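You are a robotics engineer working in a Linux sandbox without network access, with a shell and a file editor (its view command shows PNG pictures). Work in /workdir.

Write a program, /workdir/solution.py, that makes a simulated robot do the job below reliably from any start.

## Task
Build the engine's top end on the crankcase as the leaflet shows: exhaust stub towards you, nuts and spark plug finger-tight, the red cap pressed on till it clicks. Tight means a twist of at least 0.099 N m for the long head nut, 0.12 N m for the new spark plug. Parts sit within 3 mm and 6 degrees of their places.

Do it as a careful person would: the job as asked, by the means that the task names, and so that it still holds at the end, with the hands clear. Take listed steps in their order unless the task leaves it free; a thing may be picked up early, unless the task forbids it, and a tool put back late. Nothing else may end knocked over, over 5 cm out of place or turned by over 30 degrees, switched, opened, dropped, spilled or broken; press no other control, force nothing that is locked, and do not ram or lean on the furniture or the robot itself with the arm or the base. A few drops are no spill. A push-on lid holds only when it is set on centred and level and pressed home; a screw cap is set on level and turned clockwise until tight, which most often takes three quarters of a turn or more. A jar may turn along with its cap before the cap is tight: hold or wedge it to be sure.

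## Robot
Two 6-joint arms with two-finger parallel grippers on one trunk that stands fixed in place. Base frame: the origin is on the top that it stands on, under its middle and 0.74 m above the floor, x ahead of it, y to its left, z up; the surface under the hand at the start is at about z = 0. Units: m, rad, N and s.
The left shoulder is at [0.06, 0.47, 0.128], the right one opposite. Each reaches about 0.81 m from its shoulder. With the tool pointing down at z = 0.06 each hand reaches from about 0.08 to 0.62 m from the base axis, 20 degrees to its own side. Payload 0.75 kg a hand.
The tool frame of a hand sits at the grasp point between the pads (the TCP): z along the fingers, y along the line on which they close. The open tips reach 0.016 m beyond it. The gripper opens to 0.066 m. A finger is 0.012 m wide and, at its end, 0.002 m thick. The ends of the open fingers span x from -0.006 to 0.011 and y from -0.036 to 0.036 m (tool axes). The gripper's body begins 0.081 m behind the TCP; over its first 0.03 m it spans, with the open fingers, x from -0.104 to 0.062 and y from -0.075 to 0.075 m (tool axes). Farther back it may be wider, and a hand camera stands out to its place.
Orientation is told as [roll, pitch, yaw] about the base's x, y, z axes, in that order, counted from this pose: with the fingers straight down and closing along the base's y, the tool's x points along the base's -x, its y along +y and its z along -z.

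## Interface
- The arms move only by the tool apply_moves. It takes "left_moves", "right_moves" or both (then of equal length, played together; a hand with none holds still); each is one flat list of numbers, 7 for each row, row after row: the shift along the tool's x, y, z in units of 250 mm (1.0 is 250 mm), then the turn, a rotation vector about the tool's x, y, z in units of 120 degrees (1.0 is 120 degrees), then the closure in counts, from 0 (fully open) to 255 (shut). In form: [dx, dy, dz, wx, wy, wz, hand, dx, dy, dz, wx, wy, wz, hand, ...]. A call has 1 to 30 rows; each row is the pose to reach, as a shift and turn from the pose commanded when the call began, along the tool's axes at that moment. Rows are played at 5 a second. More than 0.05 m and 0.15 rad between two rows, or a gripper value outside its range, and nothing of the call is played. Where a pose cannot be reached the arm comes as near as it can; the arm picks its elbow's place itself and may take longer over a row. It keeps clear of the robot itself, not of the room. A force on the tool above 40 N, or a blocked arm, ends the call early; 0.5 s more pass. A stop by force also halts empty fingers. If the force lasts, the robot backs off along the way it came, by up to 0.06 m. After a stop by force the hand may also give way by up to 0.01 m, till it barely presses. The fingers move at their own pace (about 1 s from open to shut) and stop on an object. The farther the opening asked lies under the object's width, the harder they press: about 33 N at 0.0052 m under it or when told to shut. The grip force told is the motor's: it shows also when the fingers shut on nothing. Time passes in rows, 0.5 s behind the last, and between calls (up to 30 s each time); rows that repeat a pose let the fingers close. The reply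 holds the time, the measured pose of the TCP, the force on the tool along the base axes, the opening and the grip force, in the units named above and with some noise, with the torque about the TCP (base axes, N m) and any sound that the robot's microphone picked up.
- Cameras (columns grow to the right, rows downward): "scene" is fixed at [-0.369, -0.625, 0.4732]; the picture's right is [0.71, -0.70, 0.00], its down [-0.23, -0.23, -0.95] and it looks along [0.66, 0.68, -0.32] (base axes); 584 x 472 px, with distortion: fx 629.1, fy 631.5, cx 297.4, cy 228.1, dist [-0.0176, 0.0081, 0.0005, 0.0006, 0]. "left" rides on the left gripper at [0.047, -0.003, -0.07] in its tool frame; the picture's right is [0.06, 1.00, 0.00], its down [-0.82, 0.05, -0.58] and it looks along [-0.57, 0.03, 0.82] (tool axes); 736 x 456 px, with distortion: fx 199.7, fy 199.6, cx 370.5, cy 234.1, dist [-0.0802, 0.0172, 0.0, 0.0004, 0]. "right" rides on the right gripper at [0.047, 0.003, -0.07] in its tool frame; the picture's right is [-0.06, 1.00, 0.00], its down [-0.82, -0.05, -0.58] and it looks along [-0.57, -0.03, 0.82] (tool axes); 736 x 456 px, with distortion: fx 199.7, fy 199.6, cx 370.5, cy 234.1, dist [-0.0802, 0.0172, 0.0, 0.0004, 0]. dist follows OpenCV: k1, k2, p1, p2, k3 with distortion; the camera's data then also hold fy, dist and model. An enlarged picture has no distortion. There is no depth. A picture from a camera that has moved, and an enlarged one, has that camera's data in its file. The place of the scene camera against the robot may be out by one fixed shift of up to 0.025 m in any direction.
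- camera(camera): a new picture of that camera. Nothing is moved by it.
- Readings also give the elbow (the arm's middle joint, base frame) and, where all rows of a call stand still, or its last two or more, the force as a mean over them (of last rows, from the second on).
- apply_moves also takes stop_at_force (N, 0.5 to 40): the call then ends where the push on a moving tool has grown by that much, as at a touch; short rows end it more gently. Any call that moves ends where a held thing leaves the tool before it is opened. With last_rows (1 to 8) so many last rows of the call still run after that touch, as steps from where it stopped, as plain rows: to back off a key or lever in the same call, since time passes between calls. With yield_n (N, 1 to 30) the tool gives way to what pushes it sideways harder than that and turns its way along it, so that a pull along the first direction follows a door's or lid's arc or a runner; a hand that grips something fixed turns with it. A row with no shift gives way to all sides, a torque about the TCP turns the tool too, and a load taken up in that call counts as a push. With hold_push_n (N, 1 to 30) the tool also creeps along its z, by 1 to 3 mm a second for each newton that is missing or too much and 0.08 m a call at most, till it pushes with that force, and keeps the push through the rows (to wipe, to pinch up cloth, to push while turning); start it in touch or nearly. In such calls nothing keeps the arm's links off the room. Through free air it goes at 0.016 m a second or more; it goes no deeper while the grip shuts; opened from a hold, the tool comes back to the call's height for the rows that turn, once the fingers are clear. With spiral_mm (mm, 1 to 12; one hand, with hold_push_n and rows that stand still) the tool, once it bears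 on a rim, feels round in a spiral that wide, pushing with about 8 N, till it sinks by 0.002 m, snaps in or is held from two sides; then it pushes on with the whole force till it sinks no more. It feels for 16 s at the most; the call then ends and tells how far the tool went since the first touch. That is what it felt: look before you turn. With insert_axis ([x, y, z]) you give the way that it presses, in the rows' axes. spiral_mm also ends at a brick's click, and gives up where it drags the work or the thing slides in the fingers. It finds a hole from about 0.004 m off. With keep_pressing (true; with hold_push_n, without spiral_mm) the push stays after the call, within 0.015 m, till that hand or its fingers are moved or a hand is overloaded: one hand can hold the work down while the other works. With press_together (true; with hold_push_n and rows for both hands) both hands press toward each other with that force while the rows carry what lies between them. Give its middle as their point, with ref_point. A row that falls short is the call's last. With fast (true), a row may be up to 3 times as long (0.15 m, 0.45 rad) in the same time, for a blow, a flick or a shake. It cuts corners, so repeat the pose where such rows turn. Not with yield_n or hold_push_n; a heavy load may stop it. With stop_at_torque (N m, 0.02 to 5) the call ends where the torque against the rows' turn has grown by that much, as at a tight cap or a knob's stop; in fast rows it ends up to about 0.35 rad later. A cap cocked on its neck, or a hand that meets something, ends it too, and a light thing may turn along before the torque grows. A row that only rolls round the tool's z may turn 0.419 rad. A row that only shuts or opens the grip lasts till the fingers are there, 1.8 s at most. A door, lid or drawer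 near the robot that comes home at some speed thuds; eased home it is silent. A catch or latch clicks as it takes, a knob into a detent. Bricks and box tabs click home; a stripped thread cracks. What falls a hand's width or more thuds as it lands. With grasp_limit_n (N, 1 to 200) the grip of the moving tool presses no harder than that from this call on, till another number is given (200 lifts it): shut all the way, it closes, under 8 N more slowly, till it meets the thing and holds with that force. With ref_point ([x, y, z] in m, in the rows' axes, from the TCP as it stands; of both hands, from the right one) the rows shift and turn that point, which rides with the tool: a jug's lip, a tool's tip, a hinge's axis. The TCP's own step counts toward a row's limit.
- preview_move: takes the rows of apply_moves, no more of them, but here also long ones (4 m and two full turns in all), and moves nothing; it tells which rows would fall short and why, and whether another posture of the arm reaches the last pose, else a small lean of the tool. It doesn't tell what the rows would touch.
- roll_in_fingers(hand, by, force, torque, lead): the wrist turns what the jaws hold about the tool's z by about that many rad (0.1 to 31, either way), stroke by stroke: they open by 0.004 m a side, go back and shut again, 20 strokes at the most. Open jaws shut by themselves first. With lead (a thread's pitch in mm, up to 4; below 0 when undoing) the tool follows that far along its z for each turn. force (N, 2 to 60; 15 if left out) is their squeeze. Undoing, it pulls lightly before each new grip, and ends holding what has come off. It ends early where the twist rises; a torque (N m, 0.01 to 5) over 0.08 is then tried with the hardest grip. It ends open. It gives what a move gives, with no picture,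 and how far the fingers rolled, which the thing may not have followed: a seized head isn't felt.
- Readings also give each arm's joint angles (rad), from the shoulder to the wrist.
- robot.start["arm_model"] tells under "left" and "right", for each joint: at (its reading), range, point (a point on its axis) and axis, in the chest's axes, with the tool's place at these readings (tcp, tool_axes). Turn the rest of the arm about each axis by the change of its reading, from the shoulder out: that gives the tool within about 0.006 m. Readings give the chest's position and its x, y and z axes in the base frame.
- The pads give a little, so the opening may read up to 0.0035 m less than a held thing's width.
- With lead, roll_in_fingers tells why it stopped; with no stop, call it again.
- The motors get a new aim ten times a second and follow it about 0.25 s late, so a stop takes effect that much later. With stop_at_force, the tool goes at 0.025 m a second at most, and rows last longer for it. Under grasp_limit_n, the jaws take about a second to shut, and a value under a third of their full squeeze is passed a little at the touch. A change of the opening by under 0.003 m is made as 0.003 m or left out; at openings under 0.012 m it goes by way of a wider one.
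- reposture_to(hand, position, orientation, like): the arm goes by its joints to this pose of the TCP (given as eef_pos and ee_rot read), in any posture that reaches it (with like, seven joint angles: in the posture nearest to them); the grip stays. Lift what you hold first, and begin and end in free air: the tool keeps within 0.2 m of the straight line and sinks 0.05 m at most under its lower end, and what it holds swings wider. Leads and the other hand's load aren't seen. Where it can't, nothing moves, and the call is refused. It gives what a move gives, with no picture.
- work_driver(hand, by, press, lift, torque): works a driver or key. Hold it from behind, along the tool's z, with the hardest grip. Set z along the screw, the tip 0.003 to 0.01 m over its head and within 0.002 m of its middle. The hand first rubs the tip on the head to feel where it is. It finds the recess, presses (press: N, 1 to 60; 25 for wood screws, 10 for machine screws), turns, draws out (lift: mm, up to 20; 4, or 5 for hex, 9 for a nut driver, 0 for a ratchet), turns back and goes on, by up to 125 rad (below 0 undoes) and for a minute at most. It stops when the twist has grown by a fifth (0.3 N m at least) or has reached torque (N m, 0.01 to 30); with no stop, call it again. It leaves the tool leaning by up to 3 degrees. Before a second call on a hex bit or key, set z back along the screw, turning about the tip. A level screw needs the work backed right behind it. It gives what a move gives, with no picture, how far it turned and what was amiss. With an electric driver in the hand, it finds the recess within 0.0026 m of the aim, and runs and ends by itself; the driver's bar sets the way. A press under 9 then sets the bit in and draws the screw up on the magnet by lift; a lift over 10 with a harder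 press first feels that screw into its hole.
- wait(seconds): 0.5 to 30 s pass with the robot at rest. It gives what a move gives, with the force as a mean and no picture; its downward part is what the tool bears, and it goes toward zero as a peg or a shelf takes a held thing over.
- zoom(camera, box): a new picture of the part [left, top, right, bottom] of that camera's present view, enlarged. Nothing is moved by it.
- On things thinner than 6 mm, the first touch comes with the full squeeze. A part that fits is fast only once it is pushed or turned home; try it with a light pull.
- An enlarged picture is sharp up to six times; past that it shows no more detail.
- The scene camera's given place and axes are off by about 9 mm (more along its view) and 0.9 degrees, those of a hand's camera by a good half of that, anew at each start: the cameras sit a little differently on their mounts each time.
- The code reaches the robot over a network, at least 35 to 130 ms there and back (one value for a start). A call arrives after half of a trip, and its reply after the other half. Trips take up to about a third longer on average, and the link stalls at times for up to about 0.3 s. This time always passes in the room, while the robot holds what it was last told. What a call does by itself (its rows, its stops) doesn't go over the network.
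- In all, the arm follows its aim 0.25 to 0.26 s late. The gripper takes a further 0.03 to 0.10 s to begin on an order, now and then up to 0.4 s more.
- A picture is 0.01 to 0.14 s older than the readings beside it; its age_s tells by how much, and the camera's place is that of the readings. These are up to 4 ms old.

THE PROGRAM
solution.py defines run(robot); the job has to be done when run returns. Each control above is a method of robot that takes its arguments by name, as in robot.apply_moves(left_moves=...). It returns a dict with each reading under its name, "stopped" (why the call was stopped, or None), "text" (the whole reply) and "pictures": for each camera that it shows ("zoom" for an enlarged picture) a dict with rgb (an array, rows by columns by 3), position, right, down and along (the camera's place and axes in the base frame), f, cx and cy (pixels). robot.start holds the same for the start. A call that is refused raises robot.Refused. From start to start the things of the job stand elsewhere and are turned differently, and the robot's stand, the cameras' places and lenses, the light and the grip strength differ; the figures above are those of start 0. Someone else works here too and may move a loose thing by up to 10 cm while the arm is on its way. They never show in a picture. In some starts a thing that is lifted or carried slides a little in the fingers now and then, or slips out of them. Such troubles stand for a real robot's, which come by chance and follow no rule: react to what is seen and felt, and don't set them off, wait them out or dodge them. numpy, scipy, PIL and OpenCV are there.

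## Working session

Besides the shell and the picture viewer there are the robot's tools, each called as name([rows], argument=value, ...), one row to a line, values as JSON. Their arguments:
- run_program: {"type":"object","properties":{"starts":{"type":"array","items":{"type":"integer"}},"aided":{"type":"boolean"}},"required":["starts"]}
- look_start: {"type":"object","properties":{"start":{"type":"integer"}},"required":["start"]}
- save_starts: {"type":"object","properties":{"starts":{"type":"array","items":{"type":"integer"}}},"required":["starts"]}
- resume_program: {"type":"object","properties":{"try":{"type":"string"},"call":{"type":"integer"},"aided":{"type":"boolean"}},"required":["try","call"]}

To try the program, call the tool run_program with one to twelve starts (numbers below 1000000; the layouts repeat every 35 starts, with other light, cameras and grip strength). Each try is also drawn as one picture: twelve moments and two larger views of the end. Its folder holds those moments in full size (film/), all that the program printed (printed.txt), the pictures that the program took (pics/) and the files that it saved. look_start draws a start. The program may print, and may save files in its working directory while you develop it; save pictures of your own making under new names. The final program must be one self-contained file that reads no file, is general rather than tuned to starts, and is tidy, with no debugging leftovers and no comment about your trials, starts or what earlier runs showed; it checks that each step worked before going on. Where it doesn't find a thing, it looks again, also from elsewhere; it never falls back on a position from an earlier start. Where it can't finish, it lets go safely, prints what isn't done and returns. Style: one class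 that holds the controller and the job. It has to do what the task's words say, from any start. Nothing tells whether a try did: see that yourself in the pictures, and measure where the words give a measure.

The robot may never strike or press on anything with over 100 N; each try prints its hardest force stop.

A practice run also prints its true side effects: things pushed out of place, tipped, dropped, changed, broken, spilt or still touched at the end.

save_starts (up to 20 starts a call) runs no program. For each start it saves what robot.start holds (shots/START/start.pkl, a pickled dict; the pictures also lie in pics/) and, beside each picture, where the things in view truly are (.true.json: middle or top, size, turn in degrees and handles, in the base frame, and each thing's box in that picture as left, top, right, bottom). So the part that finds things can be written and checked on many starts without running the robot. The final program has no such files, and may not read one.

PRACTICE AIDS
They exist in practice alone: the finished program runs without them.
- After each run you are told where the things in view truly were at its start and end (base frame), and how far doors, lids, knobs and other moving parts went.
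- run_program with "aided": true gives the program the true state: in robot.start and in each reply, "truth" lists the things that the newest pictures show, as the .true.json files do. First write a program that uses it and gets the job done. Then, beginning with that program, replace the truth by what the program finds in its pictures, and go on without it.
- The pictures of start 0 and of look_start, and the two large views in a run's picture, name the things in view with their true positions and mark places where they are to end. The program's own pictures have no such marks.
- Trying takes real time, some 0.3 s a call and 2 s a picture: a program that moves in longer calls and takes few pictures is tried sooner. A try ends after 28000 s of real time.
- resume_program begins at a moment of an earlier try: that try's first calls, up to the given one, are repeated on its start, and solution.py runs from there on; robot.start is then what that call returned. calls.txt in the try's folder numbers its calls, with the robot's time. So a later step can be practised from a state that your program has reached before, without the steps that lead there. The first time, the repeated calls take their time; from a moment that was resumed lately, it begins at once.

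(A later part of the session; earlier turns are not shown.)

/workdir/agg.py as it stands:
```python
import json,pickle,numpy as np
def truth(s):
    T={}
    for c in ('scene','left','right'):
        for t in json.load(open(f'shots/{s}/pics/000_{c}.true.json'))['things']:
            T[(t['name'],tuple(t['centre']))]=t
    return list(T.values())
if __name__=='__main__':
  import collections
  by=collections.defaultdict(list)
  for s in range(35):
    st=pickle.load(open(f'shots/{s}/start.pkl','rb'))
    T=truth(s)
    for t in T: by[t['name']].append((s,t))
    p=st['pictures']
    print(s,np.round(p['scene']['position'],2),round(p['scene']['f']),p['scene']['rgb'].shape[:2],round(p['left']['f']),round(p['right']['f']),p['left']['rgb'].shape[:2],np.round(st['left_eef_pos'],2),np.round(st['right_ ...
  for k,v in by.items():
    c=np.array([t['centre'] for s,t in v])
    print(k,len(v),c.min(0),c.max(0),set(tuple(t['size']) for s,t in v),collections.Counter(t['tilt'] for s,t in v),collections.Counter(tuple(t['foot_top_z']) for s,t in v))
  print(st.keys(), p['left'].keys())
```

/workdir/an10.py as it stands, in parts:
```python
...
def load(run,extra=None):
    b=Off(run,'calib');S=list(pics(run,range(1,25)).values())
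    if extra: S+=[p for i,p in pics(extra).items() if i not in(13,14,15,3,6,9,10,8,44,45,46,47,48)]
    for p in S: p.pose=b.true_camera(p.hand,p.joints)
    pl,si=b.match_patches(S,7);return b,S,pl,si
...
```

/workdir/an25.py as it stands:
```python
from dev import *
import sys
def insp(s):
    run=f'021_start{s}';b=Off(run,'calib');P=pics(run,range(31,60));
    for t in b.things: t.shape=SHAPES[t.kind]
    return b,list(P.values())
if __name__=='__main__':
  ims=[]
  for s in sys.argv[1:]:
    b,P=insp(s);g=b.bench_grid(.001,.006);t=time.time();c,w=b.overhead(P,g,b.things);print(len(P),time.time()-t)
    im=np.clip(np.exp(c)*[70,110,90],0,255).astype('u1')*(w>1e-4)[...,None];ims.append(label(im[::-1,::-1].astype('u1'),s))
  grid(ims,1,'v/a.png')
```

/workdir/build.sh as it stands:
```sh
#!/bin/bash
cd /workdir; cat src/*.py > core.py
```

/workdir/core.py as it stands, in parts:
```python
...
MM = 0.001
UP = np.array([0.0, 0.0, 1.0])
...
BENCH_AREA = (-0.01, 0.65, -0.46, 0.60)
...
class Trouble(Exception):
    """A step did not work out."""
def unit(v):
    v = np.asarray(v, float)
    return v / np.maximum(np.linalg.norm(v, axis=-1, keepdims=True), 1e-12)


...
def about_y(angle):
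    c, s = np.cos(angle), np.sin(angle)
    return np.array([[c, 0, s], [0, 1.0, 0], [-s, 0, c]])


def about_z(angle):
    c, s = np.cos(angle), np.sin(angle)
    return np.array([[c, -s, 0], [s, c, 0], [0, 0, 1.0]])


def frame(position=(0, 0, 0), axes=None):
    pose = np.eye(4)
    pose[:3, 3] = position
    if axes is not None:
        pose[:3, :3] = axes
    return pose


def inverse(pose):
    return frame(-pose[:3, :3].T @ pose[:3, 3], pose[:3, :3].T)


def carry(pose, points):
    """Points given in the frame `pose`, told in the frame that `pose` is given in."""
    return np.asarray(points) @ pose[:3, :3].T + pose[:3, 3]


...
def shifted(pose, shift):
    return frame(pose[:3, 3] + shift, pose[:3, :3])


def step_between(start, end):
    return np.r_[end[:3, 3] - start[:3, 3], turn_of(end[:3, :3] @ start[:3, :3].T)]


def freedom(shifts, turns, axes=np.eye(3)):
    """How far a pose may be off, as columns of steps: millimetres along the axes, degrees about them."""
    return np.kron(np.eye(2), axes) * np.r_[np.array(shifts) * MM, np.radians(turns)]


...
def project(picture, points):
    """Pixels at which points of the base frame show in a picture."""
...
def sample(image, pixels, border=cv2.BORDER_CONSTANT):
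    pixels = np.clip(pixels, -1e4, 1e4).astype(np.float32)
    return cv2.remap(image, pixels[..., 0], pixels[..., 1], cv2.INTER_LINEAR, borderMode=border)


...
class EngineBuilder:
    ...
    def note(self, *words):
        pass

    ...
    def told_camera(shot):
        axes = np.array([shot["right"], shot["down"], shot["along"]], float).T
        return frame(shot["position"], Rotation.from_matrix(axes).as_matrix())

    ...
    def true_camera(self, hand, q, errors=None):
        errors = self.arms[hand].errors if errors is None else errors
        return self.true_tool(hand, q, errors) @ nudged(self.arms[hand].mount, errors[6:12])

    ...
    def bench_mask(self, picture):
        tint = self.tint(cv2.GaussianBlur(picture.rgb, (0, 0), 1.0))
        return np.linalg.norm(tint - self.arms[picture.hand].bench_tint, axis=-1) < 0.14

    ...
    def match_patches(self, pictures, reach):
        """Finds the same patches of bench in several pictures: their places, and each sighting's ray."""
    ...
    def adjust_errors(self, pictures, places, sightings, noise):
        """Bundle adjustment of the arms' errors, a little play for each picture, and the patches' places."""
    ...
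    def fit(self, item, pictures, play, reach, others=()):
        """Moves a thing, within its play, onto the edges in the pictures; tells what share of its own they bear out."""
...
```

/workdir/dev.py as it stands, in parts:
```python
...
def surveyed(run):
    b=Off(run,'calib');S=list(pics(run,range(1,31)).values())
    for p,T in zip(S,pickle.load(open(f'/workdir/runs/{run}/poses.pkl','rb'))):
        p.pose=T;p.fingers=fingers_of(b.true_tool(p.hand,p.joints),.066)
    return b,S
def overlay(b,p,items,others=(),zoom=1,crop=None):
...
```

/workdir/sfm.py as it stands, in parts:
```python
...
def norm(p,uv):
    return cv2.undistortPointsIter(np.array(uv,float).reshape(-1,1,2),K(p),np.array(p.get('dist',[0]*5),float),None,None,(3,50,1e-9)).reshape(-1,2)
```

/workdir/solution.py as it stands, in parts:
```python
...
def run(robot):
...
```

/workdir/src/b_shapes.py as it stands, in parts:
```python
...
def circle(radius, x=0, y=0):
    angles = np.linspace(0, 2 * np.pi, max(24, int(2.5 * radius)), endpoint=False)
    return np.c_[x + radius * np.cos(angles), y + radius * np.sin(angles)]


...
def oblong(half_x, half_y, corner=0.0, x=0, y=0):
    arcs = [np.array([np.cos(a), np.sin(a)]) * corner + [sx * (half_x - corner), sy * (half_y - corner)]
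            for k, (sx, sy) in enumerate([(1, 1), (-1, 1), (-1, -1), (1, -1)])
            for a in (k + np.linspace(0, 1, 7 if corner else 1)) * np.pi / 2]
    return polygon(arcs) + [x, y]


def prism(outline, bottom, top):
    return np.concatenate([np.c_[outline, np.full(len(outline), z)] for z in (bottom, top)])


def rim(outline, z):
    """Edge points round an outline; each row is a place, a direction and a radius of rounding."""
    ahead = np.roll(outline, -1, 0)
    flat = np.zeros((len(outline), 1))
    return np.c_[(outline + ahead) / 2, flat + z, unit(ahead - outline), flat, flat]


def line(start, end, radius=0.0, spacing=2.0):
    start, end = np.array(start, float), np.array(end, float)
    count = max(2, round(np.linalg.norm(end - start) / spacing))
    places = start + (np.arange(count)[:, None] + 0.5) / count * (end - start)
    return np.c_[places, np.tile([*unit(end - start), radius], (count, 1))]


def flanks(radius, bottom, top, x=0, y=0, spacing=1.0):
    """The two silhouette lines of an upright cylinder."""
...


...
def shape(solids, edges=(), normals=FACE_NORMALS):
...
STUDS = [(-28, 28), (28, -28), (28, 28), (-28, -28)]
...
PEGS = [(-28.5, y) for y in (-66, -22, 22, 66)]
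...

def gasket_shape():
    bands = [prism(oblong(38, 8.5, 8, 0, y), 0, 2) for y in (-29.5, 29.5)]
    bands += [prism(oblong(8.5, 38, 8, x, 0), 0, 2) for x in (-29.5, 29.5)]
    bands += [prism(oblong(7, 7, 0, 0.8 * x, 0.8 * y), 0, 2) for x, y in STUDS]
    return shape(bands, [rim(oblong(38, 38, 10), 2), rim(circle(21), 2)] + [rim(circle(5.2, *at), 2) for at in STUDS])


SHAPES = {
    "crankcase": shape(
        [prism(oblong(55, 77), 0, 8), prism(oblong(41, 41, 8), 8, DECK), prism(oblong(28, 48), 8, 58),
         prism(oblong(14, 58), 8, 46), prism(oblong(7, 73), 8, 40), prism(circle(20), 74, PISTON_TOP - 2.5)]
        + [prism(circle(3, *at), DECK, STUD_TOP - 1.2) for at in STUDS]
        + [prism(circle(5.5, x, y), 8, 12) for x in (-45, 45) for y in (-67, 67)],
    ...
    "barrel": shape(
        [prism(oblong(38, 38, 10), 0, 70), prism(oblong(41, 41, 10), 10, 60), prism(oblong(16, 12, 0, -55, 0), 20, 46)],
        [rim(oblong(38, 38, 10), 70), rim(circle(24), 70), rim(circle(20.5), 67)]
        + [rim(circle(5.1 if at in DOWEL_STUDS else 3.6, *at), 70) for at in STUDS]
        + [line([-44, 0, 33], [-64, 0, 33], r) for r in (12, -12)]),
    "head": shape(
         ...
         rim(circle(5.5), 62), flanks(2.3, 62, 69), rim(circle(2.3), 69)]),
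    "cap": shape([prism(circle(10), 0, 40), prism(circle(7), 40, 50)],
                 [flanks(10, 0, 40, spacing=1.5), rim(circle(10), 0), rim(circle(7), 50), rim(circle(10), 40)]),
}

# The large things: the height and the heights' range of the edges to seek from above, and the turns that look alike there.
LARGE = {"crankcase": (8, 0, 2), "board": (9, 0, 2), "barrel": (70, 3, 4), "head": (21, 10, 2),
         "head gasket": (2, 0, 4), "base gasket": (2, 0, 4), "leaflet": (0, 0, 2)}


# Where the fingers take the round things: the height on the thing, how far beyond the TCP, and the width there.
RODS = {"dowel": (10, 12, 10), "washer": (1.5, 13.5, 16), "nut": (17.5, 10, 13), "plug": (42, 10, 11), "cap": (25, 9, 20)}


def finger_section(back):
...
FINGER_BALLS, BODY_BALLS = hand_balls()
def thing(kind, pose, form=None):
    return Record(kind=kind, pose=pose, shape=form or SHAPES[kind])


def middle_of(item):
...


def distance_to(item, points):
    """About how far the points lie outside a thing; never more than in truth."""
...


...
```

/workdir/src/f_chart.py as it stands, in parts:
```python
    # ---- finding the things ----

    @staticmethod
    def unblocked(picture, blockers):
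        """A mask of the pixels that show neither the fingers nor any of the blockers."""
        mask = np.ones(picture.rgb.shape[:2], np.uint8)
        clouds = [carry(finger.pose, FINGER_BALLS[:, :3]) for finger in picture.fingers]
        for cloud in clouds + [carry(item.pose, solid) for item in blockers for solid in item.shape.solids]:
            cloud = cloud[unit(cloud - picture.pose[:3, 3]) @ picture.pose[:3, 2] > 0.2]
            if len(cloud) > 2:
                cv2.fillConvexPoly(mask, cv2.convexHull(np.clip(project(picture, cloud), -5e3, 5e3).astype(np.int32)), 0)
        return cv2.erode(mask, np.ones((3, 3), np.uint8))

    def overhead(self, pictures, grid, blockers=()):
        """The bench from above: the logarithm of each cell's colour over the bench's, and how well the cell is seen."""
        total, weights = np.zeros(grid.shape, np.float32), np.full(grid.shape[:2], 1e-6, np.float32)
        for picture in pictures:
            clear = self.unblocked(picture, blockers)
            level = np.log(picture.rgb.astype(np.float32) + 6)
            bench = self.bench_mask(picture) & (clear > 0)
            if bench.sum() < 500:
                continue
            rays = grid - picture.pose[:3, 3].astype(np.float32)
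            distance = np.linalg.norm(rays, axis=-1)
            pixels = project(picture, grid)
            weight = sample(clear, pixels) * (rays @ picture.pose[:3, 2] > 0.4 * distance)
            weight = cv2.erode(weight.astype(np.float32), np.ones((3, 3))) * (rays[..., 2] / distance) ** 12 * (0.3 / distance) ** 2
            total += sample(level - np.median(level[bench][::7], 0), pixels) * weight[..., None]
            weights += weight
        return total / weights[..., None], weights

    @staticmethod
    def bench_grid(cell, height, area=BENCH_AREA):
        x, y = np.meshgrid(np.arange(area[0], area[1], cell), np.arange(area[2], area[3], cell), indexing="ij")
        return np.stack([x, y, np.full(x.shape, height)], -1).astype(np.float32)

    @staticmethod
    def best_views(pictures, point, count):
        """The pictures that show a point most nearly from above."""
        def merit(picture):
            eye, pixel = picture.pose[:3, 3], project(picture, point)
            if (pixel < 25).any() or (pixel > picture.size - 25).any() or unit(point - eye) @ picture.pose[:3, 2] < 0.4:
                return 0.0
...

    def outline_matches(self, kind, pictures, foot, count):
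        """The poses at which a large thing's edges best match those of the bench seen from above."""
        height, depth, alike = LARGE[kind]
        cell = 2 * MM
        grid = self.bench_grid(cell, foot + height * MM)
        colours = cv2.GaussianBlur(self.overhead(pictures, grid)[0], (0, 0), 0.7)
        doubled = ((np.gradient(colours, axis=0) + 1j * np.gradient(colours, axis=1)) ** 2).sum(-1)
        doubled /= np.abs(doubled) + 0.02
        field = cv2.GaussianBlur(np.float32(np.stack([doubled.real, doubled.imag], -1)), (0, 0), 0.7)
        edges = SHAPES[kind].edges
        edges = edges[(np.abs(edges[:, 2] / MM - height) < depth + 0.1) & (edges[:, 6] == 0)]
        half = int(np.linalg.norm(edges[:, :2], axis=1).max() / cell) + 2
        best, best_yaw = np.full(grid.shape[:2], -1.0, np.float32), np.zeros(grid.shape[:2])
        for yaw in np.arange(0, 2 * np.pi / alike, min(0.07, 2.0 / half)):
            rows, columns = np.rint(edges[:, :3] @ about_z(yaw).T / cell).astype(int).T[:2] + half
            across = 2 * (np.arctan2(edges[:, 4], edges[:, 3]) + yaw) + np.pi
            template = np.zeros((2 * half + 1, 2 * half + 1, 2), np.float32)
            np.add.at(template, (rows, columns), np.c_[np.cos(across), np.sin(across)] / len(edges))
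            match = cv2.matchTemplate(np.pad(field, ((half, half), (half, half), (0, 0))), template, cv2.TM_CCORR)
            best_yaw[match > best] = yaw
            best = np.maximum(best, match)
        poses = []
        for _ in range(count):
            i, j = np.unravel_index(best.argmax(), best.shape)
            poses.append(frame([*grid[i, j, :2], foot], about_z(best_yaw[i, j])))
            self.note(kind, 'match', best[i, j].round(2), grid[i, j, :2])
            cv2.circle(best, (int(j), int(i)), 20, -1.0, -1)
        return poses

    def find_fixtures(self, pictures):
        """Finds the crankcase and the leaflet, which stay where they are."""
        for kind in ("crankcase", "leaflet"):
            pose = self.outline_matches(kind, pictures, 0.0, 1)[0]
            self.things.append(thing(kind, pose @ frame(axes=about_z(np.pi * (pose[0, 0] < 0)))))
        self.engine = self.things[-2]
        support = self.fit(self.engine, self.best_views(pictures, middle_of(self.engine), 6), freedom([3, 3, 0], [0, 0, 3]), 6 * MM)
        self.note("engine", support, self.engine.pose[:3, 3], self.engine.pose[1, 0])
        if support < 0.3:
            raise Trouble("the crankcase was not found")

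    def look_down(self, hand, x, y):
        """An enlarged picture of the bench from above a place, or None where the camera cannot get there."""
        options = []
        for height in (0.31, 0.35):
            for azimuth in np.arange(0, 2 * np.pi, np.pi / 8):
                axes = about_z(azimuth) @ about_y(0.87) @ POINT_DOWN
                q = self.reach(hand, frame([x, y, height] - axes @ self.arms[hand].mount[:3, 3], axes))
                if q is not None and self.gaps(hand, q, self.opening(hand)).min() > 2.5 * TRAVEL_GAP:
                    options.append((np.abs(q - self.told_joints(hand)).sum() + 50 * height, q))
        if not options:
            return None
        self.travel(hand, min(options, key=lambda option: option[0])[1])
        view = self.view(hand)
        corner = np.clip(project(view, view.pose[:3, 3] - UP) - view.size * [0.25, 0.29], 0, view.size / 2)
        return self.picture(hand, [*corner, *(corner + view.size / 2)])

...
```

View /workdir/v/a.png

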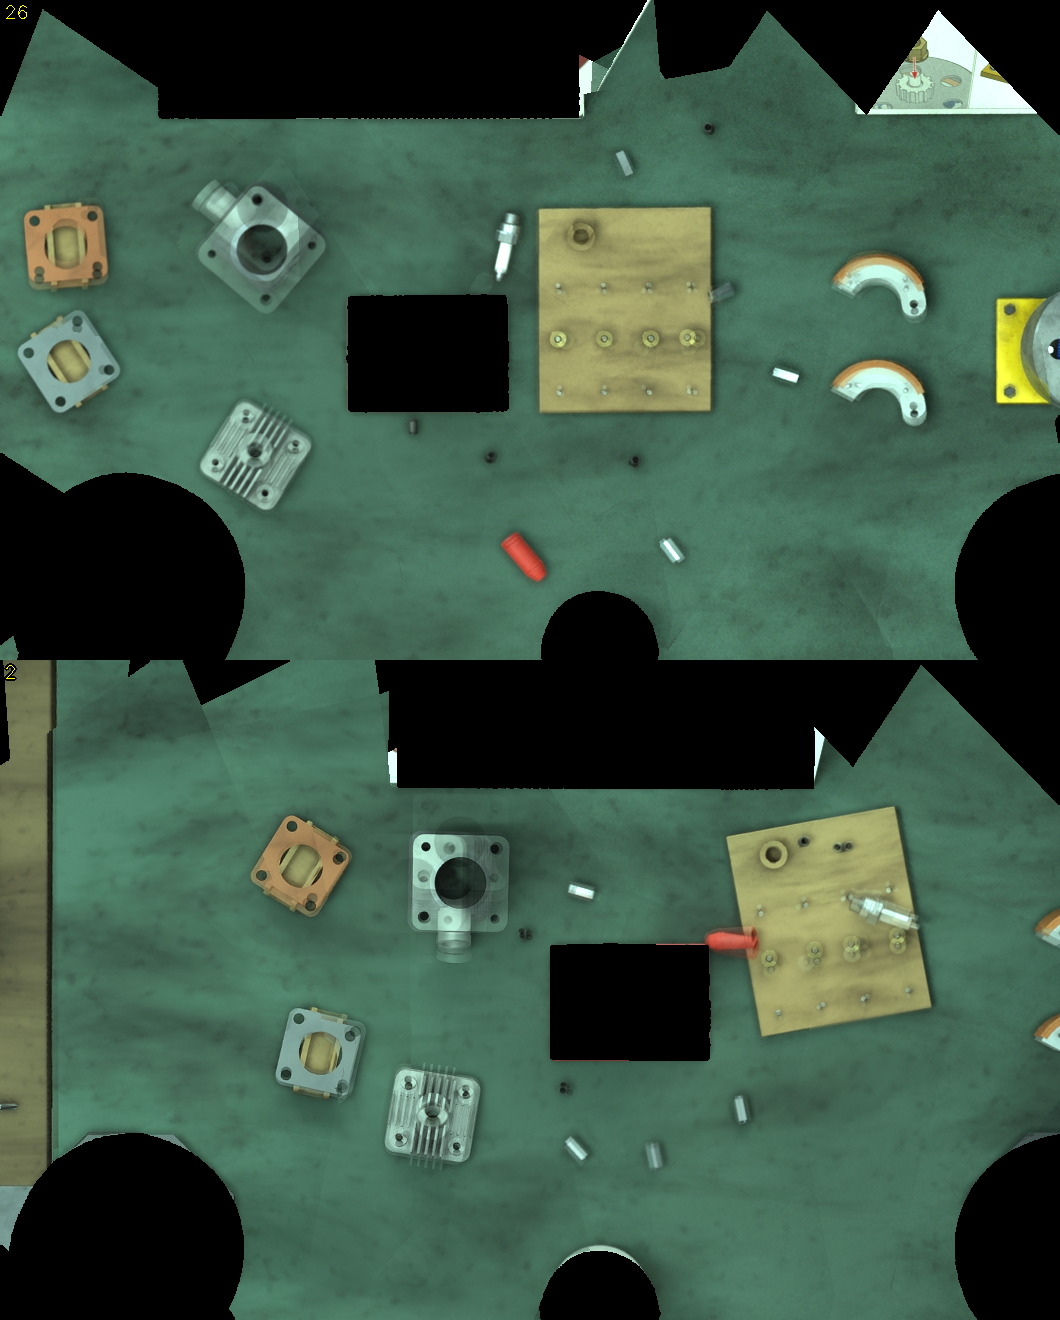

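```bash
cd /workdir && python - <<'E'
s=open('src/b_shapes.py').read()
s=s.replace('''prism(oblong(16, 12, 0, -55, 0), 20, 46)]''','''prism(oblong(16, 14, 0, -55, 0), 24, 53)]''')
s=s.replace('''[line([-44, 0, 33], [-64, 0, 33], r) for r in (12, -12)]''','''[line([-44, 0, 38], [-70, 0, 38], r, 1.0) for r in (13.5, -13.5)]''')
s=s.replace('''    "cap": shape([prism(circle(10), 0, 40), prism(circle(7), 40, 50)],
                 [flanks(10, 0, 40, spacing=1.5), rim(circle(10), 0), rim(circle(7), 50), rim(circle(10), 40)]),''','''    "cap": shape([prism(circle(10), 0, 38), np.r_[prism(circle(9.5), 38, 38), prism(circle(6.5), 50, 50)]],
                 [flanks(9.8, 0, 38, spacing=1.5), rim(circle(10), 0), rim(circle(6.5), 50), flanks(8.7, 40, 43), flanks(7.2, 46, 49)]),''')
i=s.index('# The large things:');j=s.index('# Where the fingers take')
s=s[:i]+'''# The large things: the height and the heights' range of the edges to seek from above, and the turns that look alike there.
LARGE = {"crankcase": (8, 0, 2), "leaflet": (0, 0, 2), "board": (9, 0, 2), "barrel": (70, 3, 4), "head": (21, 10, 2),
         "base gasket": (2, 0, 4), "head gasket": (2, 0, 4)}
# The loose things in the order in which they are sought, and how many there are.
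STOCK = {"board": 1, "barrel": 1, "head": 1, "head gasket": 1, "base gasket": 1, "cap": 1, "plug": 1, "washer": 4, "nut": 4,
         "dowel": 4}


'''+s[j:]
open('src/b_shapes.py','w').write(s)
s=open('src/f_chart.py').read()
i=s.index('    def overhead');j=s.index('    @staticmethod\n    def best_views');k=s.index('    def outline_matches');l=s.index('    def find_fixtures');m=s.index('    def look_down')
views=s[j:k];look=s[m:]
new='''    # ---- finding the things ----

    @staticmethod
    def unblocked(picture, blockers):
        """A mask of the pixels that show neither the fingers nor anything high of the blockers."""
        mask = np.ones(picture.rgb.shape[:2], np.uint8)
        clouds = [carry(finger.pose, FINGER_BALLS[:, :3]) for finger in picture.fingers]
        for cloud in clouds + [carry(item.pose, solid) for item in blockers for solid in item.shape.solids]:
            cloud = cloud[unit(cloud - picture.pose[:3, 3]) @ picture.pose[:3, 2] > 0.2]
            if len(cloud) > 2 and cloud[:, 2].max() > 9.5 * MM:
                cv2.fillConvexPoly(mask, cv2.convexHull(np.clip(project(picture, cloud), -5e3, 5e3).astype(np.int32)), 0)
        return cv2.erode(mask, np.ones((3, 3), np.uint8))

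    def chart(self, pictures, cell, height, blockers=()):
        """The bench from above: the cells' places, the logarithm of their colour over the bench's, and their edges' run."""
        x, y = np.meshgrid(np.arange(*BENCH_AREA[:2], cell), np.arange(*BENCH_AREA[2:], cell), indexing="ij")
        grid = np.stack([x, y, np.full(x.shape, height)], -1).astype(np.float32)
        total, weights = np.zeros(grid.shape, np.float32), np.full(x.shape, 1e-7, np.float32)
        for picture in pictures:
            clear = self.unblocked(picture, blockers)
            level = np.log(picture.rgb.astype(np.float32) + 6)
            bench = self.bench_mask(picture) & (clear > 0)
            if bench.sum() < 500:
                continue
            part = np.s_[:, slice(*np.searchsorted(y[0], picture.pose[1, 3] + np.array([-0.3, 0.3])))]
            rays = grid[part] - picture.pose[:3, 3].astype(np.float32)
            distance = np.linalg.norm(rays, axis=-1)
            pixels = project(picture, grid[part])
            weight = sample(clear, pixels) * (rays @ picture.pose[:3, 2] > 0.4 * distance)
            weight = cv2.erode(weight.astype(np.float32), np.ones((3, 3))) * (rays[..., 2] / distance) ** 16 * (0.3 / distance) ** 2
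            total[part] += sample(level - np.median(level[bench][::7], 0), pixels) * weight[..., None]
            weights[part] += weight
        colours, seen = total / weights[..., None], cv2.erode(np.float32(weights > 1e-4), np.ones((3, 3)))
        smooth = cv2.GaussianBlur(colours, (0, 0), 0.7)
        doubled = ((np.gradient(smooth, axis=0) + 1j * np.gradient(smooth, axis=1)) ** 2).sum(-1) * seen
        doubled /= np.abs(doubled) + 0.02
        return Record(grid=grid, cell=cell, colours=colours, seen=seen,
                      edges=cv2.GaussianBlur(np.float32(np.stack([doubled.real, doubled.imag], -1)), (0, 0), 0.7))

'''+views+'''    @staticmethod
    def matches(chart, field, stencil, yaws, count, apart):
        """The places and turns at which a stencil (a function of the turn) best matches a field of the chart."""
        best, best_yaw = np.full(field.shape[:2], -1.0, np.float32), np.zeros(field.shape[:2])
        for yaw in yaws:
            template = stencil(yaw)
            half = len(template) // 2
            match = cv2.matchTemplate(cv2.copyMakeBorder(field, *[half] * 4, cv2.BORDER_CONSTANT), template, cv2.TM_CCORR)
            best_yaw[match > best] = yaw
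            best = np.maximum(best, match)
        found = []
        for _ in range(count):
            i, j = np.unravel_index(best.argmax(), best.shape)
            found.append((best[i, j], chart.grid[i, j, :2].astype(float), best_yaw[i, j]))
            cv2.circle(best, (int(j), int(i)), int(apart / chart.cell), -1.0, -1)
        return found

    def outline_matches(self, kind, chart, count):
        """Where a large thing's edges best match those of the chart."""
        height, depth, alike = LARGE[kind]
        edges = SHAPES[kind].edges
        edges = edges[(np.abs(edges[:, 2] / MM - height) < depth + 0.1) & (edges[:, 6] == 0)]
        half = int(np.linalg.norm(edges[:, :2], axis=1).max() / chart.cell) + 2

        def stencil(yaw):
            rows, columns = np.rint(edges[:, :3] @ about_z(yaw).T / chart.cell).astype(int).T[:2] + half
            across = 2 * (np.arctan2(edges[:, 4], edges[:, 3]) + yaw) + np.pi
            template = np.zeros((2 * half + 1, 2 * half + 1, 2), np.float32)
            np.add.at(template, (rows, columns), np.c_[np.cos(across), np.sin(across)] / len(edges))
            return template

        return self.matches(chart, chart.edges, stencil, np.arange(0, 2 * np.pi / alike, min(0.07, 2.0 / half)), count, 0.04)

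    @staticmethod
    def draw(canvas, item, corner, cell, value, solids=slice(None)):
        """Paints a thing, as seen from above, on a chart's field."""
        for solid in item.shape.solids[solids]:
            spots = (carry(item.pose, solid)[:, 1::-1] - corner[1::-1]) / cell
            cv2.fillConvexPoly(canvas, cv2.convexHull(np.rint(spots * 16).astype(np.int32)), value, shift=4)
        return canvas

    def patch_matches(self, kind, lying, chart, field, count):
        """Where a small thing's outline is best filled by a field of the chart, with nothing round it."""
        half = int((SHAPES[kind].radius + 5 * MM) / chart.cell)

        def stencil(yaw):
            item = thing(kind, frame(axes=about_z(yaw) @ about_y(lying * np.pi / 2)) @ frame(-SHAPES[kind].middle))
            inside = self.draw(np.zeros((2 * half + 1,) * 2, np.float32), item, np.full(2, -half * chart.cell), chart.cell, 1.0)
            around = cv2.dilate(inside, np.ones((7, 7))) - cv2.dilate(inside, np.ones((3, 3)))
            return inside / inside.sum() - around / around.sum()

        yaws = np.arange(0, np.pi * (1 + (kind == "plug")), np.pi / 18) if lying else [0.0]
        return self.matches(chart, field, stencil, yaws, count, 0.014)

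    def ground(self, points):
        """The height of the bench, the crankcase's plate or the board under the points."""
        heights = np.zeros(len(points))
        for item in self.things:
            if item.kind in ("crankcase", "board"):
                extent = item.shape.solids[0].max(0)
                heights[(np.abs(carry(inverse(item.pose), points)[:, :2]) < extent[:2]).all(1)] = extent[2]
        return heights

    def resting(self, kind, place, yaw, lying=False, roll=0.0):
        """A small thing as it comes to rest with its middle over a place."""
        edges, options = SHAPES[kind].edges, []
        for pitch in np.radians(np.arange(-30, 31, 2) if lying else [0]):
            pose = frame([*place, 0], about_z(yaw) @ about_y(lying * np.pi / 2 + pitch) @ about_z(roll)) @ frame(-SHAPES[kind].middle)
            points = carry(pose, edges[:, :3])
            lift = (self.ground(points) - points[:, 2] + lying * np.abs(edges[:, 6])).max()
            options.append((lift + 4 * MM * abs(pitch), shifted(pose, lift * UP)))
        return thing(kind, min(options, key=lambda option: option[0])[1])

    @staticmethod
    def play_of(item, shift):
        """How far a resting thing may be off, given how far its place may be."""
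        if item.pose[2, 2] > 0.7:
            return freedom([shift, shift, min(shift, 1)], [0, 0, 0 if item.kind in ("dowel", "washer", "cap") else 1.5 * shift])
        axis = item.pose[:3, 2]
        level = unit(np.cross(UP, axis))
        leaning = 1 + 2 * (abs(axis[2]) > 0.05)
        return freedom([shift, shift, min(shift, 1)], [2 * leaning * (item.kind in ("nut", "plug")), leaning, 2 * shift],
                       np.c_[axis, level, np.cross(axis, level)])

    def best_fit(self, rivals, pictures, shift=3):
        """Of several guesses at a thing, the one that the pictures bear out best."""
        views = self.best_views(pictures, middle_of(rivals[0]), 3)
        for item in rivals:
            others = [other for other in self.things if np.linalg.norm(middle_of(other) - middle_of(item)) < other.shape.radius + 0.1]
            item.support = self.fit(item, views, self.play_of(item, shift), 2 * shift * MM, others)
        return max(rivals, key=lambda item: item.support)

    def find_fixtures(self, pictures):
        """Finds the crankcase and the leaflet, which stay where they are."""
        for kind in ("leaflet", "crankcase"):
            _, place, yaw = self.outline_matches(kind, self.chart(pictures, 2 * MM, LARGE[kind][0] * MM), 1)[0]
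            self.things.append(thing(kind, frame([*place, 0], about_z(yaw + np.pi * (np.cos(yaw) < 0)))))
        self.engine = self.things[-1]
        support = self.fit(self.engine, self.best_views(pictures, middle_of(self.engine), 6), freedom([3, 3, 0], [0, 0, 3]), 6 * MM)
        self.note("engine", support, self.engine.pose[:3, 3], self.engine.pose[1, 0])
        if support < 0.3:
            raise Trouble("the crankcase was not found")

    def is_taken(self, item):
        """Whether a thing would lie in another one."""
        return any(distance_to(other, middle_of(item)[None])[0] < 0 or np.linalg.norm(middle_of(other) - middle_of(item)) < 9 * MM
                   for other in self.things)

    def find_large(self, kind, pictures):
        chart = self.chart(pictures, 2 * MM, (LARGE[kind][0] + 15 * ("gasket" in kind)) * MM, self.things)
        found = []
        for match, place, yaw in self.outline_matches(kind, chart, 3 if "gasket" in kind else 2):
            yaws = yaw + np.arange(0, 2 * np.pi, {"board": np.pi, "barrel": np.pi / 2}.get(kind, 2 * np.pi))
            feet = (0, 15 * MM) if "gasket" in kind else (0,)
            item = self.best_fit([thing(kind, frame([*place, foot], about_z(turned))) for turned in yaws for foot in feet], pictures)
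            colour = chart.colours[self.draw(0 * chart.seen, item, chart.grid[0, 0], chart.cell, 1.0) > 0].mean(0)
            self.note(kind, round(match, 2), round(item.support, 2), item.pose[:3, 3], colour)
            if "gasket" not in kind or (colour[0] - colour[2] > 0.6) == (kind == "head gasket"):
                found.append(item)
        for item in sorted(found, key=lambda item: -item.support)[:1]:
            if item.support > 0.33:
                self.things.append(item)
                if item.pose[2, 3] > 8 * MM:
                    holders = [thing("holder", item.pose @ frame(-15 * MM * UP, about_z(yaw))) for yaw in (0, np.pi / 2)]
                    self.things.append(self.best_fit(holders, pictures, 1))
                    self.note("holder", [h.support for h in holders])

    def oddness(self, chart):
        """How much each cell's colour differs from that of the bench, board or plate that it lies on."""
        levels = self.ground(chart.grid.reshape(-1, 3)).reshape(chart.seen.shape)
        odd = np.zeros(chart.colours.shape, np.float32)
        for level in np.unique(levels):
            inner = cv2.erode(np.uint8((levels == level) & (chart.seen > 0)), np.ones((3, 3), np.uint8)) > 0
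            if inner.any():
                odd[inner] = chart.colours[inner] - np.median(chart.colours[inner], 0)
        return odd

    def find_small(self, kind, count, pictures, chart, odd):
        light = odd.mean(-1)
        field = np.hypot(odd.std(-1) / 0.16, np.where(light > 0, light / 0.5, light / 1.0))
        if kind == "cap":
            field = field * np.clip(chart.colours[..., 0] - chart.colours[..., 1] - 0.8, 0, 1) * 2
        elif kind == "dowel":
            field = field * np.clip(-light / 0.5, 0, 1)
        field = np.float32(np.clip(field, 0, 1))
        for item in self.things:
            if item.kind in STOCK and item.kind != "board":
                self.draw(field, item, chart.grid[0, 0], chart.cell, 0.0)
        guesses = []
        if kind == "washer":
            guesses = [[thing(kind, board.pose @ frame(np.array([*peg, 19]) * MM))]
                       for board in self.things if board.kind == "board" for peg in PEGS]
        for lying in {"washer": [False], "plug": [True]}.get(kind, [True, False]):
            for match, place, yaw in self.patch_matches(kind, lying, chart, field, count + 2):
                if match > 0.25:
                    turns = [(0, 0)] if not lying else [(0, np.pi / 2)] + [(np.pi, np.pi / 2)] * (kind in ("plug", "cap"))
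                    turns += [(0, np.pi / 6)] * (kind == "nut" and not lying)
                    guesses.append([self.resting(kind, place, yaw + turned, lying, roll) for turned, roll in turns])
                    guesses[-1][0].match = match
        found = [self.best_fit(rivals, pictures) for rivals in guesses]
        for g, item in zip(guesses, found):
            self.note("   ", kind, round(getattr(g[0], "match", 0), 2), np.round([i.support for i in g], 2), middle_of(item), item.pose[2, 2].round(2))
        return found

'''+look
open('src/f_chart.py','w').write(new)
E
./build.sh; cat > an26.py <<'E'
from an25 import *
import agg
for s in sys.argv[1:]:
    b,P=insp(s);print('---',s);t=time.time()
    for k in list(STOCK)[:5]: b.find_large(k,P)
    print(time.time()-t,[(x['name'][:6],x['centre'][:2],x['yaw']) for x in agg.truth(int(s))[:4]],[(x.kind,round(np.degrees(np.arctan2(x.pose[1,0],x.pose[0,0]))-90)) for x in b.things if x.kind=='barrel'])
    pickle.dump(b.things,open(f'v/things{s}.pkl','wb'))
E
python an26.py 2 26
```

```text
--- 2
board 0.74 0.7 [ 0.3873 -0.2298  0.0013] [0.7644 0.3331 0.1176]
board 0.36 0.39 [ 0.4282 -0.2222  0.001 ] [0.6112 0.2644 0.0929]
barrel 0.74 0.5 [ 0.43    0.1459 -0.0001] [ 0.1446 -0.0032  0.0734]
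barrel 0.22 0.17 [ 0.4357  0.3002 -0.0004] [ 0.3288 -0.0101 -0.1263]
head 0.49 0.67 [0.1938 0.1671 0.0004] [0.4688 0.2657 0.36  ]
head 0.24 0.23 [ 0.4415  0.2959 -0.0006] [ 0.5238  0.0331 -0.1407]
head gasket 0.61 0.91 [0.2572 0.2805 0.0148] [0.4553 0.2695 0.3796]
head gasket 0.57 0.55 [0.4434 0.2987 0.0142] [ 0.7043  0.0939 -0.0966]
head gasket 0.26 0.0 [ 0.556 -0.13   0.   ] [0.5305 0.1431 0.21  ]
holder [np.float64(0.2950316640939932), np.float64(0.537749769626179)]
base gasket 0.61 0.91 [0.2572 0.2805 0.0148] [0.4553 0.2695 0.3796]
base gasket 0.26 0.0 [ 0.556 -0.13   0.   ] [0.5305 0.1431 0.21  ]
base gasket 0.2 0.19 [0.2    0.2928 0.0151] [0.1205 0.079  0.1149]
holder [np.float64(0.21424075394061626), np.float64(0.6628744825235945)]
9.125844955444336 [('grey b', [0.242, 0.283], -103.0), ('copper', [0.431, 0.3], -122.0), ('black ', [0.405, 0.15], -91.0), ('finned', [0.184, 0.169], 81.0)] [('barrel', 89)]
--- 26
board 0.82 0.65 [ 0.3397 -0.0262 -0.0005] [0.7796 0.3279 0.1008]
board 0.36 0.24 [ 0.2985 -0.0262 -0.0004] [0.6079 0.2415 0.0619]
barrel 0.7 0.34 [0.4088 0.3354 0.0006] [0.3009 0.1314 0.2151]
barrel 0.26 0.3 [ 0.3008 -0.4198  0.0003] [0.4966 0.2727 0.0108]
head 0.49 0.44 [0.1934 0.3439 0.    ] [0.4883 0.2708 0.3673]
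head 0.26 0.18 [0.4038 0.5354 0.0004] [ 0.626   0.1089 -0.0668]
head gasket 0.68 0.63 [0.288  0.5289 0.0161] [0.5112 0.3227 0.4555]
head gasket 0.63 0.57 [0.4039 0.5314 0.0177] [ 0.7873  0.1347 -0.0556]
head gasket 0.25 0.19 [ 0.2454 -0.2791  0.0163] [0.4475 0.2817 0.3221]
holder [np.float64(0.6875852676787271), np.float64(0.1920280106799268)]
base gasket 0.68 0.63 [0.288  0.5289 0.0161] [0.5112 0.3227 0.4555]
base gasket 0.25 0.19 [ 0.2454 -0.2791  0.0163] [0.4475 0.2817 0.3221]
base gasket 0.23 0.16 [ 0.3506 -0.2782  0.0155] [0.4799 0.3384 0.3663]
holder [np.float64(0.6803841098846771), np.float64(0.15529676280288315)]
8.86962366104126 [('grey b', [0.289, 0.526], -57.0), ('copper', [0.406, 0.529], -85.0), ('black ', [0.419, 0.343], 139.0), ('finned', [0.193, 0.341], 58.0)] [('barrel', -40)]
```

```bash
cd /workdir && cat > an27.py <<'E'
from an25 import *
ims=[]
for s in (2,26):
    b,P=insp(s);T=pickle.load(open(f'v/things{s}.pkl','rb'));it=[t for t in T if t.kind=='barrel'][0];it.pose=it.pose@frame(axes=about_z(np.pi))
    c=carry(it.pose,[-.055,0,.038])
    V=[p for p in P if (project(p,c)>10).all() and (project(p,c)<p.size-10).all()]
    V.sort(key=lambda p:np.linalg.norm(p.pose[:2,3]-c[:2]))
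    for p in V[:3]: ims.append(overlay(b,p,[it],zoom=3,crop=420))
grid(ims,3,'v/a.png')
E
python an27.py
```

```text
(no output)
```

View /workdir/v/a.png

```text
read_image /workdir/v/a.png failed: ret.returncode=1, ret.stderr=b'convert: the picture is 6624x2724 pixels; each side may be at most 4096\n'
```

```bash
cd /workdir && sed -i 's/    for p in V\[:3\]: ims.append(overlay(b,p,\[it\],zoom=3,crop=420))/    ims+=[im for im in [overlay(b,p,[it],zoom=3,crop=400) for p in V[:4]] if len(im)==400][:3]/' an27.py && python an27.py
```

```text
(no output)
```

View /workdir/v/a.png

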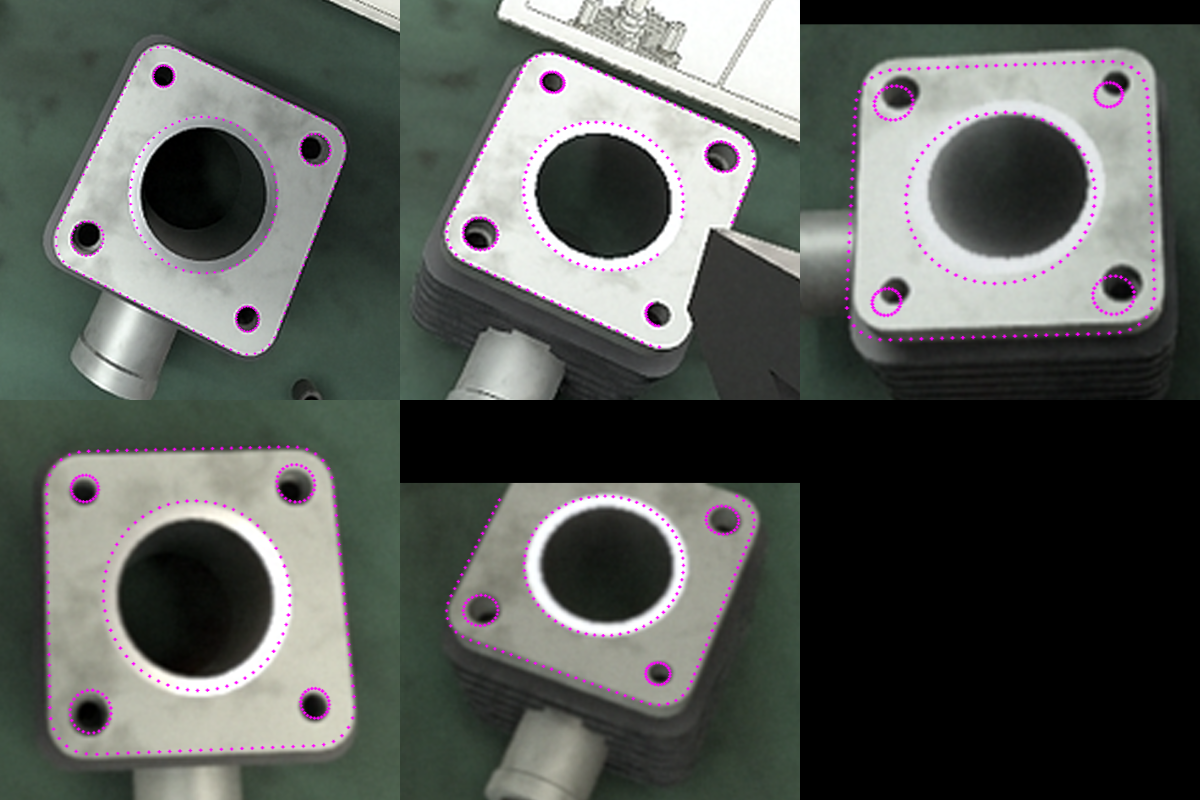

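```bash
cd /workdir && python - <<'E'
s=open('src/b_shapes.py').read()
s=s.replace('''[prism(oblong(38, 38, 10), 0, 70), prism(oblong(41, 41, 10), 10, 60), prism(oblong(16, 14, 0, -55, 0), 24, 53)],''','''[prism(oblong(38, 38, 10), 0, 66.5), prism(oblong(41, 41, 10), 10, 60), *bands(24, 66.5, 70)]
        + [prism(oblong(16, y, 0, -55, 0), 38 - z, 38 + z) for y, z in ((12.5, 4), (9, 9), (4, 12.5))],''')
s=s.replace('''def gasket_shape():
    bands = [prism(oblong(38, 8.5, 8, 0, y), 0, 2) for y in (-29.5, 29.5)]
    bands += [prism(oblong(8.5, 38, 8, x, 0), 0, 2) for x in (-29.5, 29.5)]
    bands += [prism(oblong(7, 7, 0, 0.8 * x, 0.8 * y), 0, 2) for x, y in STUDS]
    return shape(bands, [rim''','''def bands(inner, bottom, top):
    """The solids of the cylinder's square section round a bore."""
    half, middle = (38 - inner) / 2, (38 + inner) / 2
    outlines = [oblong(38, half, half, 0, side * middle) for side in (-1, 1)]
    outlines += [oblong(half, 38, half, side * middle, 0) for side in (-1, 1)] + [circle(11, 0.88 * x, 0.88 * y) for x, y in STUDS]
    return [prism(outline, bottom, top) for outline in outlines]


def gasket_shape():
    return shape(bands(21, 0, 2), [rim''')
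open('src/b_shapes.py','w').write(s)
E
./build.sh; cat > an28.py <<'E'
from an25 import *
import json
for s in (26,2):
    b,P=insp(s)
    for p in P:
        j=json.load(open(p.file[:-4]+'.json'));T=b.told_camera(j);
        print(s,p.id,p.hand,j.get('age_s'),(step_between(p.toldtool@b.arms[p.hand].mount,T)*1e3).round(1),p.joints.round(1))
E
python an28.py | head -26
```

```text
26 31 left 0.039 [-0.4  0.3  0.1 -3.1  3.2  1.6] [ 0.3 -0.   1.8 -0.4  2.1 -0.5]
26 32 left 0.02 [ 0.7 -0.5  0.1 -1.4 -0.6 -0.9] [ 0.3  0.4  1.3 -0.7  2.  -1. ]
26 33 left 0.034 [-0.6 -1.1  0.5 -0.9 -0.2 -2.6] [-0.1  0.4  1.2 -0.7  2.  -1. ]
26 34 left 0.045 [-0.9  0.1 -0.2 -2.   1.5 -0.4] [-0.1 -0.1  1.9 -0.7  1.9 -0.9]
26 35 left 0.025 [-0.4  0.2 -0.1  0.4  1.5 -2.7] [-0.4 -0.5  2.3 -0.6  2.  -0.9]
26 36 left 0.026 [-0.1 -0.8  0.5 -0.6  0.6  1. ] [-0.9 -0.3  2.1 -0.9  1.3 -1.4]
26 37 left 0.05 [ 0.6 -0.1  0.3 -2.6  0.7  1.1] [-0.6 -0.1  1.9 -0.9  1.3 -1.5]
26 38 left 0.051 [ 0.3 -0.5  0.4 -2.1 -1.3 -0.1] [-0.4  0.2  1.5 -0.9  1.2 -1.7]
26 39 right 0.018 [ 0.   0.7 -0.7 -1.8  1.9  1.5] [ 0.8 -0.3  2.1  0.3  2.1  0.4]
26 40 right 0.042 [ 1.7 -0.6 -0.5  1.2 -0.5 -2.4] [0.3 0.  1.8 0.5 2.  0.7]
26 41 right 0.033 [ 2.2 -0.7 -0.6  1.4  0.6 -0.2] [0.1 0.4 1.2 0.7 2.1 1. ]
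26 42 right 0.047 [ 1.2 -0.1 -0.5  1.1 -0.4 -0.6] [0.4 0.6 0.9 0.8 1.9 1.4]
26 43 right 0.018 [ 0.9 -0.4 -0.4  0.3  0.6 -0. ] [0.6 0.3 1.4 0.7 1.9 1.1]
26 44 right 0.042 [ 0.3 -0.2 -0.7  0.   0.8  0.2] [1.  0.1 1.7 0.7 1.8 1. ]
26 45 right 0.022 [ 1.1  0.6 -0.6  0.2  0.4 -1.3] [1.2 0.4 1.3 0.8 1.6 1.5]
26 46 right 0.036 [ 1.8 -1.  -0.3  1.4  0.6 -2.2] [0.9 0.5 1.  0.8 1.5 1.6]
26 47 right 0.05 [ 1.5 -2.  -0.2  2.1 -0.5 -3. ] [0.7 0.6 0.9 0.6 1.1 2.1]
2 31 left 0.036 [ 0.5 -0.4 -0.   1.7  2.8 -4. ] [-0.2 -0.1  1.9  0.5  2.1  0.6]
2 32 left 0.028 [ 0.7  0.3 -0.  -0.6 -3.4 -3.7] [-0.2  0.3  1.3  0.7  2.   1. ]
2 33 left 0.024 [ 0.2 -0.7  0.2 -1.9 -0.4 -2.3] [-0.6  0.4  1.2  0.7  2.   1.1]
2 34 left 0.017 [-0.9  0.5  0.1  0.1  0.7 -1.2] [-0.8  0.   1.8  0.6  2.1  0.7]
2 35 left 0.032 [-0.   0.4  0.  -1.6  0.4 -4. ] [-1.6 -0.4  2.2  0.6  2.1  0.7]
2 36 left 0.024 [ 0.5 -0.6 -0.1 -1.5  0.3 -2.8] [-1.8 -0.1  1.9  0.8  1.6  1.2]
2 37 left 0.04 [ 1.9  1.   0.3 -3.9  0.4  1.8] [-1.3  0.1  1.7  0.9  1.6  1.3]
2 38 left 0.023 [ 1.8  0.8  0.3 -3.2 -0.3 -0.7] [-0.9  0.3  1.4  0.9  1.3  1.6]
2 39 right 0.043 [ 0.1 -0.2  0.5 -1.1  2.9  1.8] [ 0.6 -0.4  2.2  0.5  2.1  0.7]
```

```bash
cd /workdir && cat > an29.py <<'E'
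from an25 import *
for s in sys.argv[1:]:
    b,P=insp(s);_,S=surveyed(f'021_start{s}');A=S+P;old=[p.pose.copy() for p in A];E={h:b.arms[h].errors.copy() for h in SIDE}
    t=time.time();b.adjust_errors(A,*b.match_patches(A,5),.0016);print(time.time()-t)
    def spot(T0,T1):
        o=T0[:3,3];g=o*[1,1,0];d=T1[:3,:3]@T0[:3,:3].T@(g-o);return ((T1[:3,3]-d*T1[2,3]/d[2]-g)[:2]*1e3).round(1).tolist()
    print([spot(o,p.pose) for o,p in zip(old[30:],P)]);print('model only',[spot(p.pose,b.true_camera(p.hand,p.joints)) for p in P]);print([spot(o,p.pose) for o,p in zip(old[:30:4],S[::4])])
    for h in SIDE: print(((b.arms[h].errors-E[h])*1e3).round(1))
E
python an29.py 26 2
```

```text
calib 581 5690 0.00136 0.88 play [0.19 0.17 0.19 0.92 0.91 0.64]
6.962744951248169
[[-0.5, -1.2], [0.6, -1.3], [-0.9, -1.9], [-0.9, -1.2], [-1.4, -0.6], [-1.4, -1.4], [0.4, -1.2], [0.6, -1.0], [-1.6, -0.9], [-1.2, 0.1], [-1.4, 1.2], [-1.4, 0.6], [-1.6, -0.4], [-1.1, -1.0], [-1.3, 0.4], [-0.9, 0.3], [-0.4, 0.6]]
model only [[0.1, -0.1], [-0.9, 0.0], [0.4, 0.8], [0.4, 0.1], [0.7, -0.3], [0.9, 0.6], [-0.7, 0.2], [-0.7, 0.1], [0.7, 0.4], [-0.1, 0.0], [0.1, -0.5], [0.3, -0.1], [0.4, 0.4], [0.3, 0.5], [0.6, -0.5], [0.0, -0.1], [-0.2, 0.1]]
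[[-0.3, -0.4], [-0.4, 0.0], [-0.2, -0.1], [-0.2, -0.1], [-0.2, 0.4], [-0.3, 0.1], [-0.2, 0.0], [-0.2, 0.0]]
[ 0.4 -1.   1.2 -0.3  0.4  0.3 -0.1 -0.2  0.5 -0.3  0.9  0.1  0.5 -1.4  0.6  0.  -0.5 -0.1 -0.8 -0.4]
[ 1.  -0.6  2.7 -1.  -1.   0.4 -0.2 -0.1  0.1 -0.3  0.8  0.   1.8 -1.8 -1.6 -0.   0.5  0.3  1.1  0.6]
calib 627 6339 0.00096 0.91 play [0.27 0.25 0.2  1.13 1.35 1.12]
6.9475648403167725
[[-1.6, 0.4], [-0.4, 1.2], [-0.8, 1.0], [-2.8, 2.3], [-0.3, 2.4], [2.2, 1.8], [2.0, 2.4], [1.8, 2.8], [-2.0, -0.3], [0.1, -0.6], [0.1, -0.4], [-0.6, 0.0], [-1.8, -1.6], [-1.2, -1.4], [-1.1, -0.2], [0.4, -0.7], [-0.3, 0.2]]
model only [[0.2, -0.2], [-0.8, -0.2], [0.1, 0.6], [2.0, -0.8], [0.6, -0.4], [-0.7, -0.1], [-1.2, -0.5], [-1.1, -0.8], [1.7, -0.5], [-0.7, -0.0], [-0.8, 0.1], [0.0, -0.2], [1.3, 1.2], [0.8, 0.9], [0.6, -0.0], [-1.0, 0.5], [-0.1, 0.1]]
[[-0.1, 0.3], [0.1, 0.1], [0.0, 0.1], [0.1, 0.1], [0.5, 0.2], [0.3, 0.0], [0.4, -0.0], [0.3, -0.1]]
[ 2.2  2.1  1.7 -1.9 -0.9  1.5 -0.3 -0.3  0.9  0.1  1.1  0.2  0.1 -3.3  0.2  0.   0.2  1.2 -0.8 -3.4]
[ 1.3 -0.4  0.  -1.5 -0.5  0.5 -0.1 -0.1  0.1 -0.3  0.3  0.1  1.3 -1.5 -1.6 -0.  -0.2  0.2  0.2  2.2]
```

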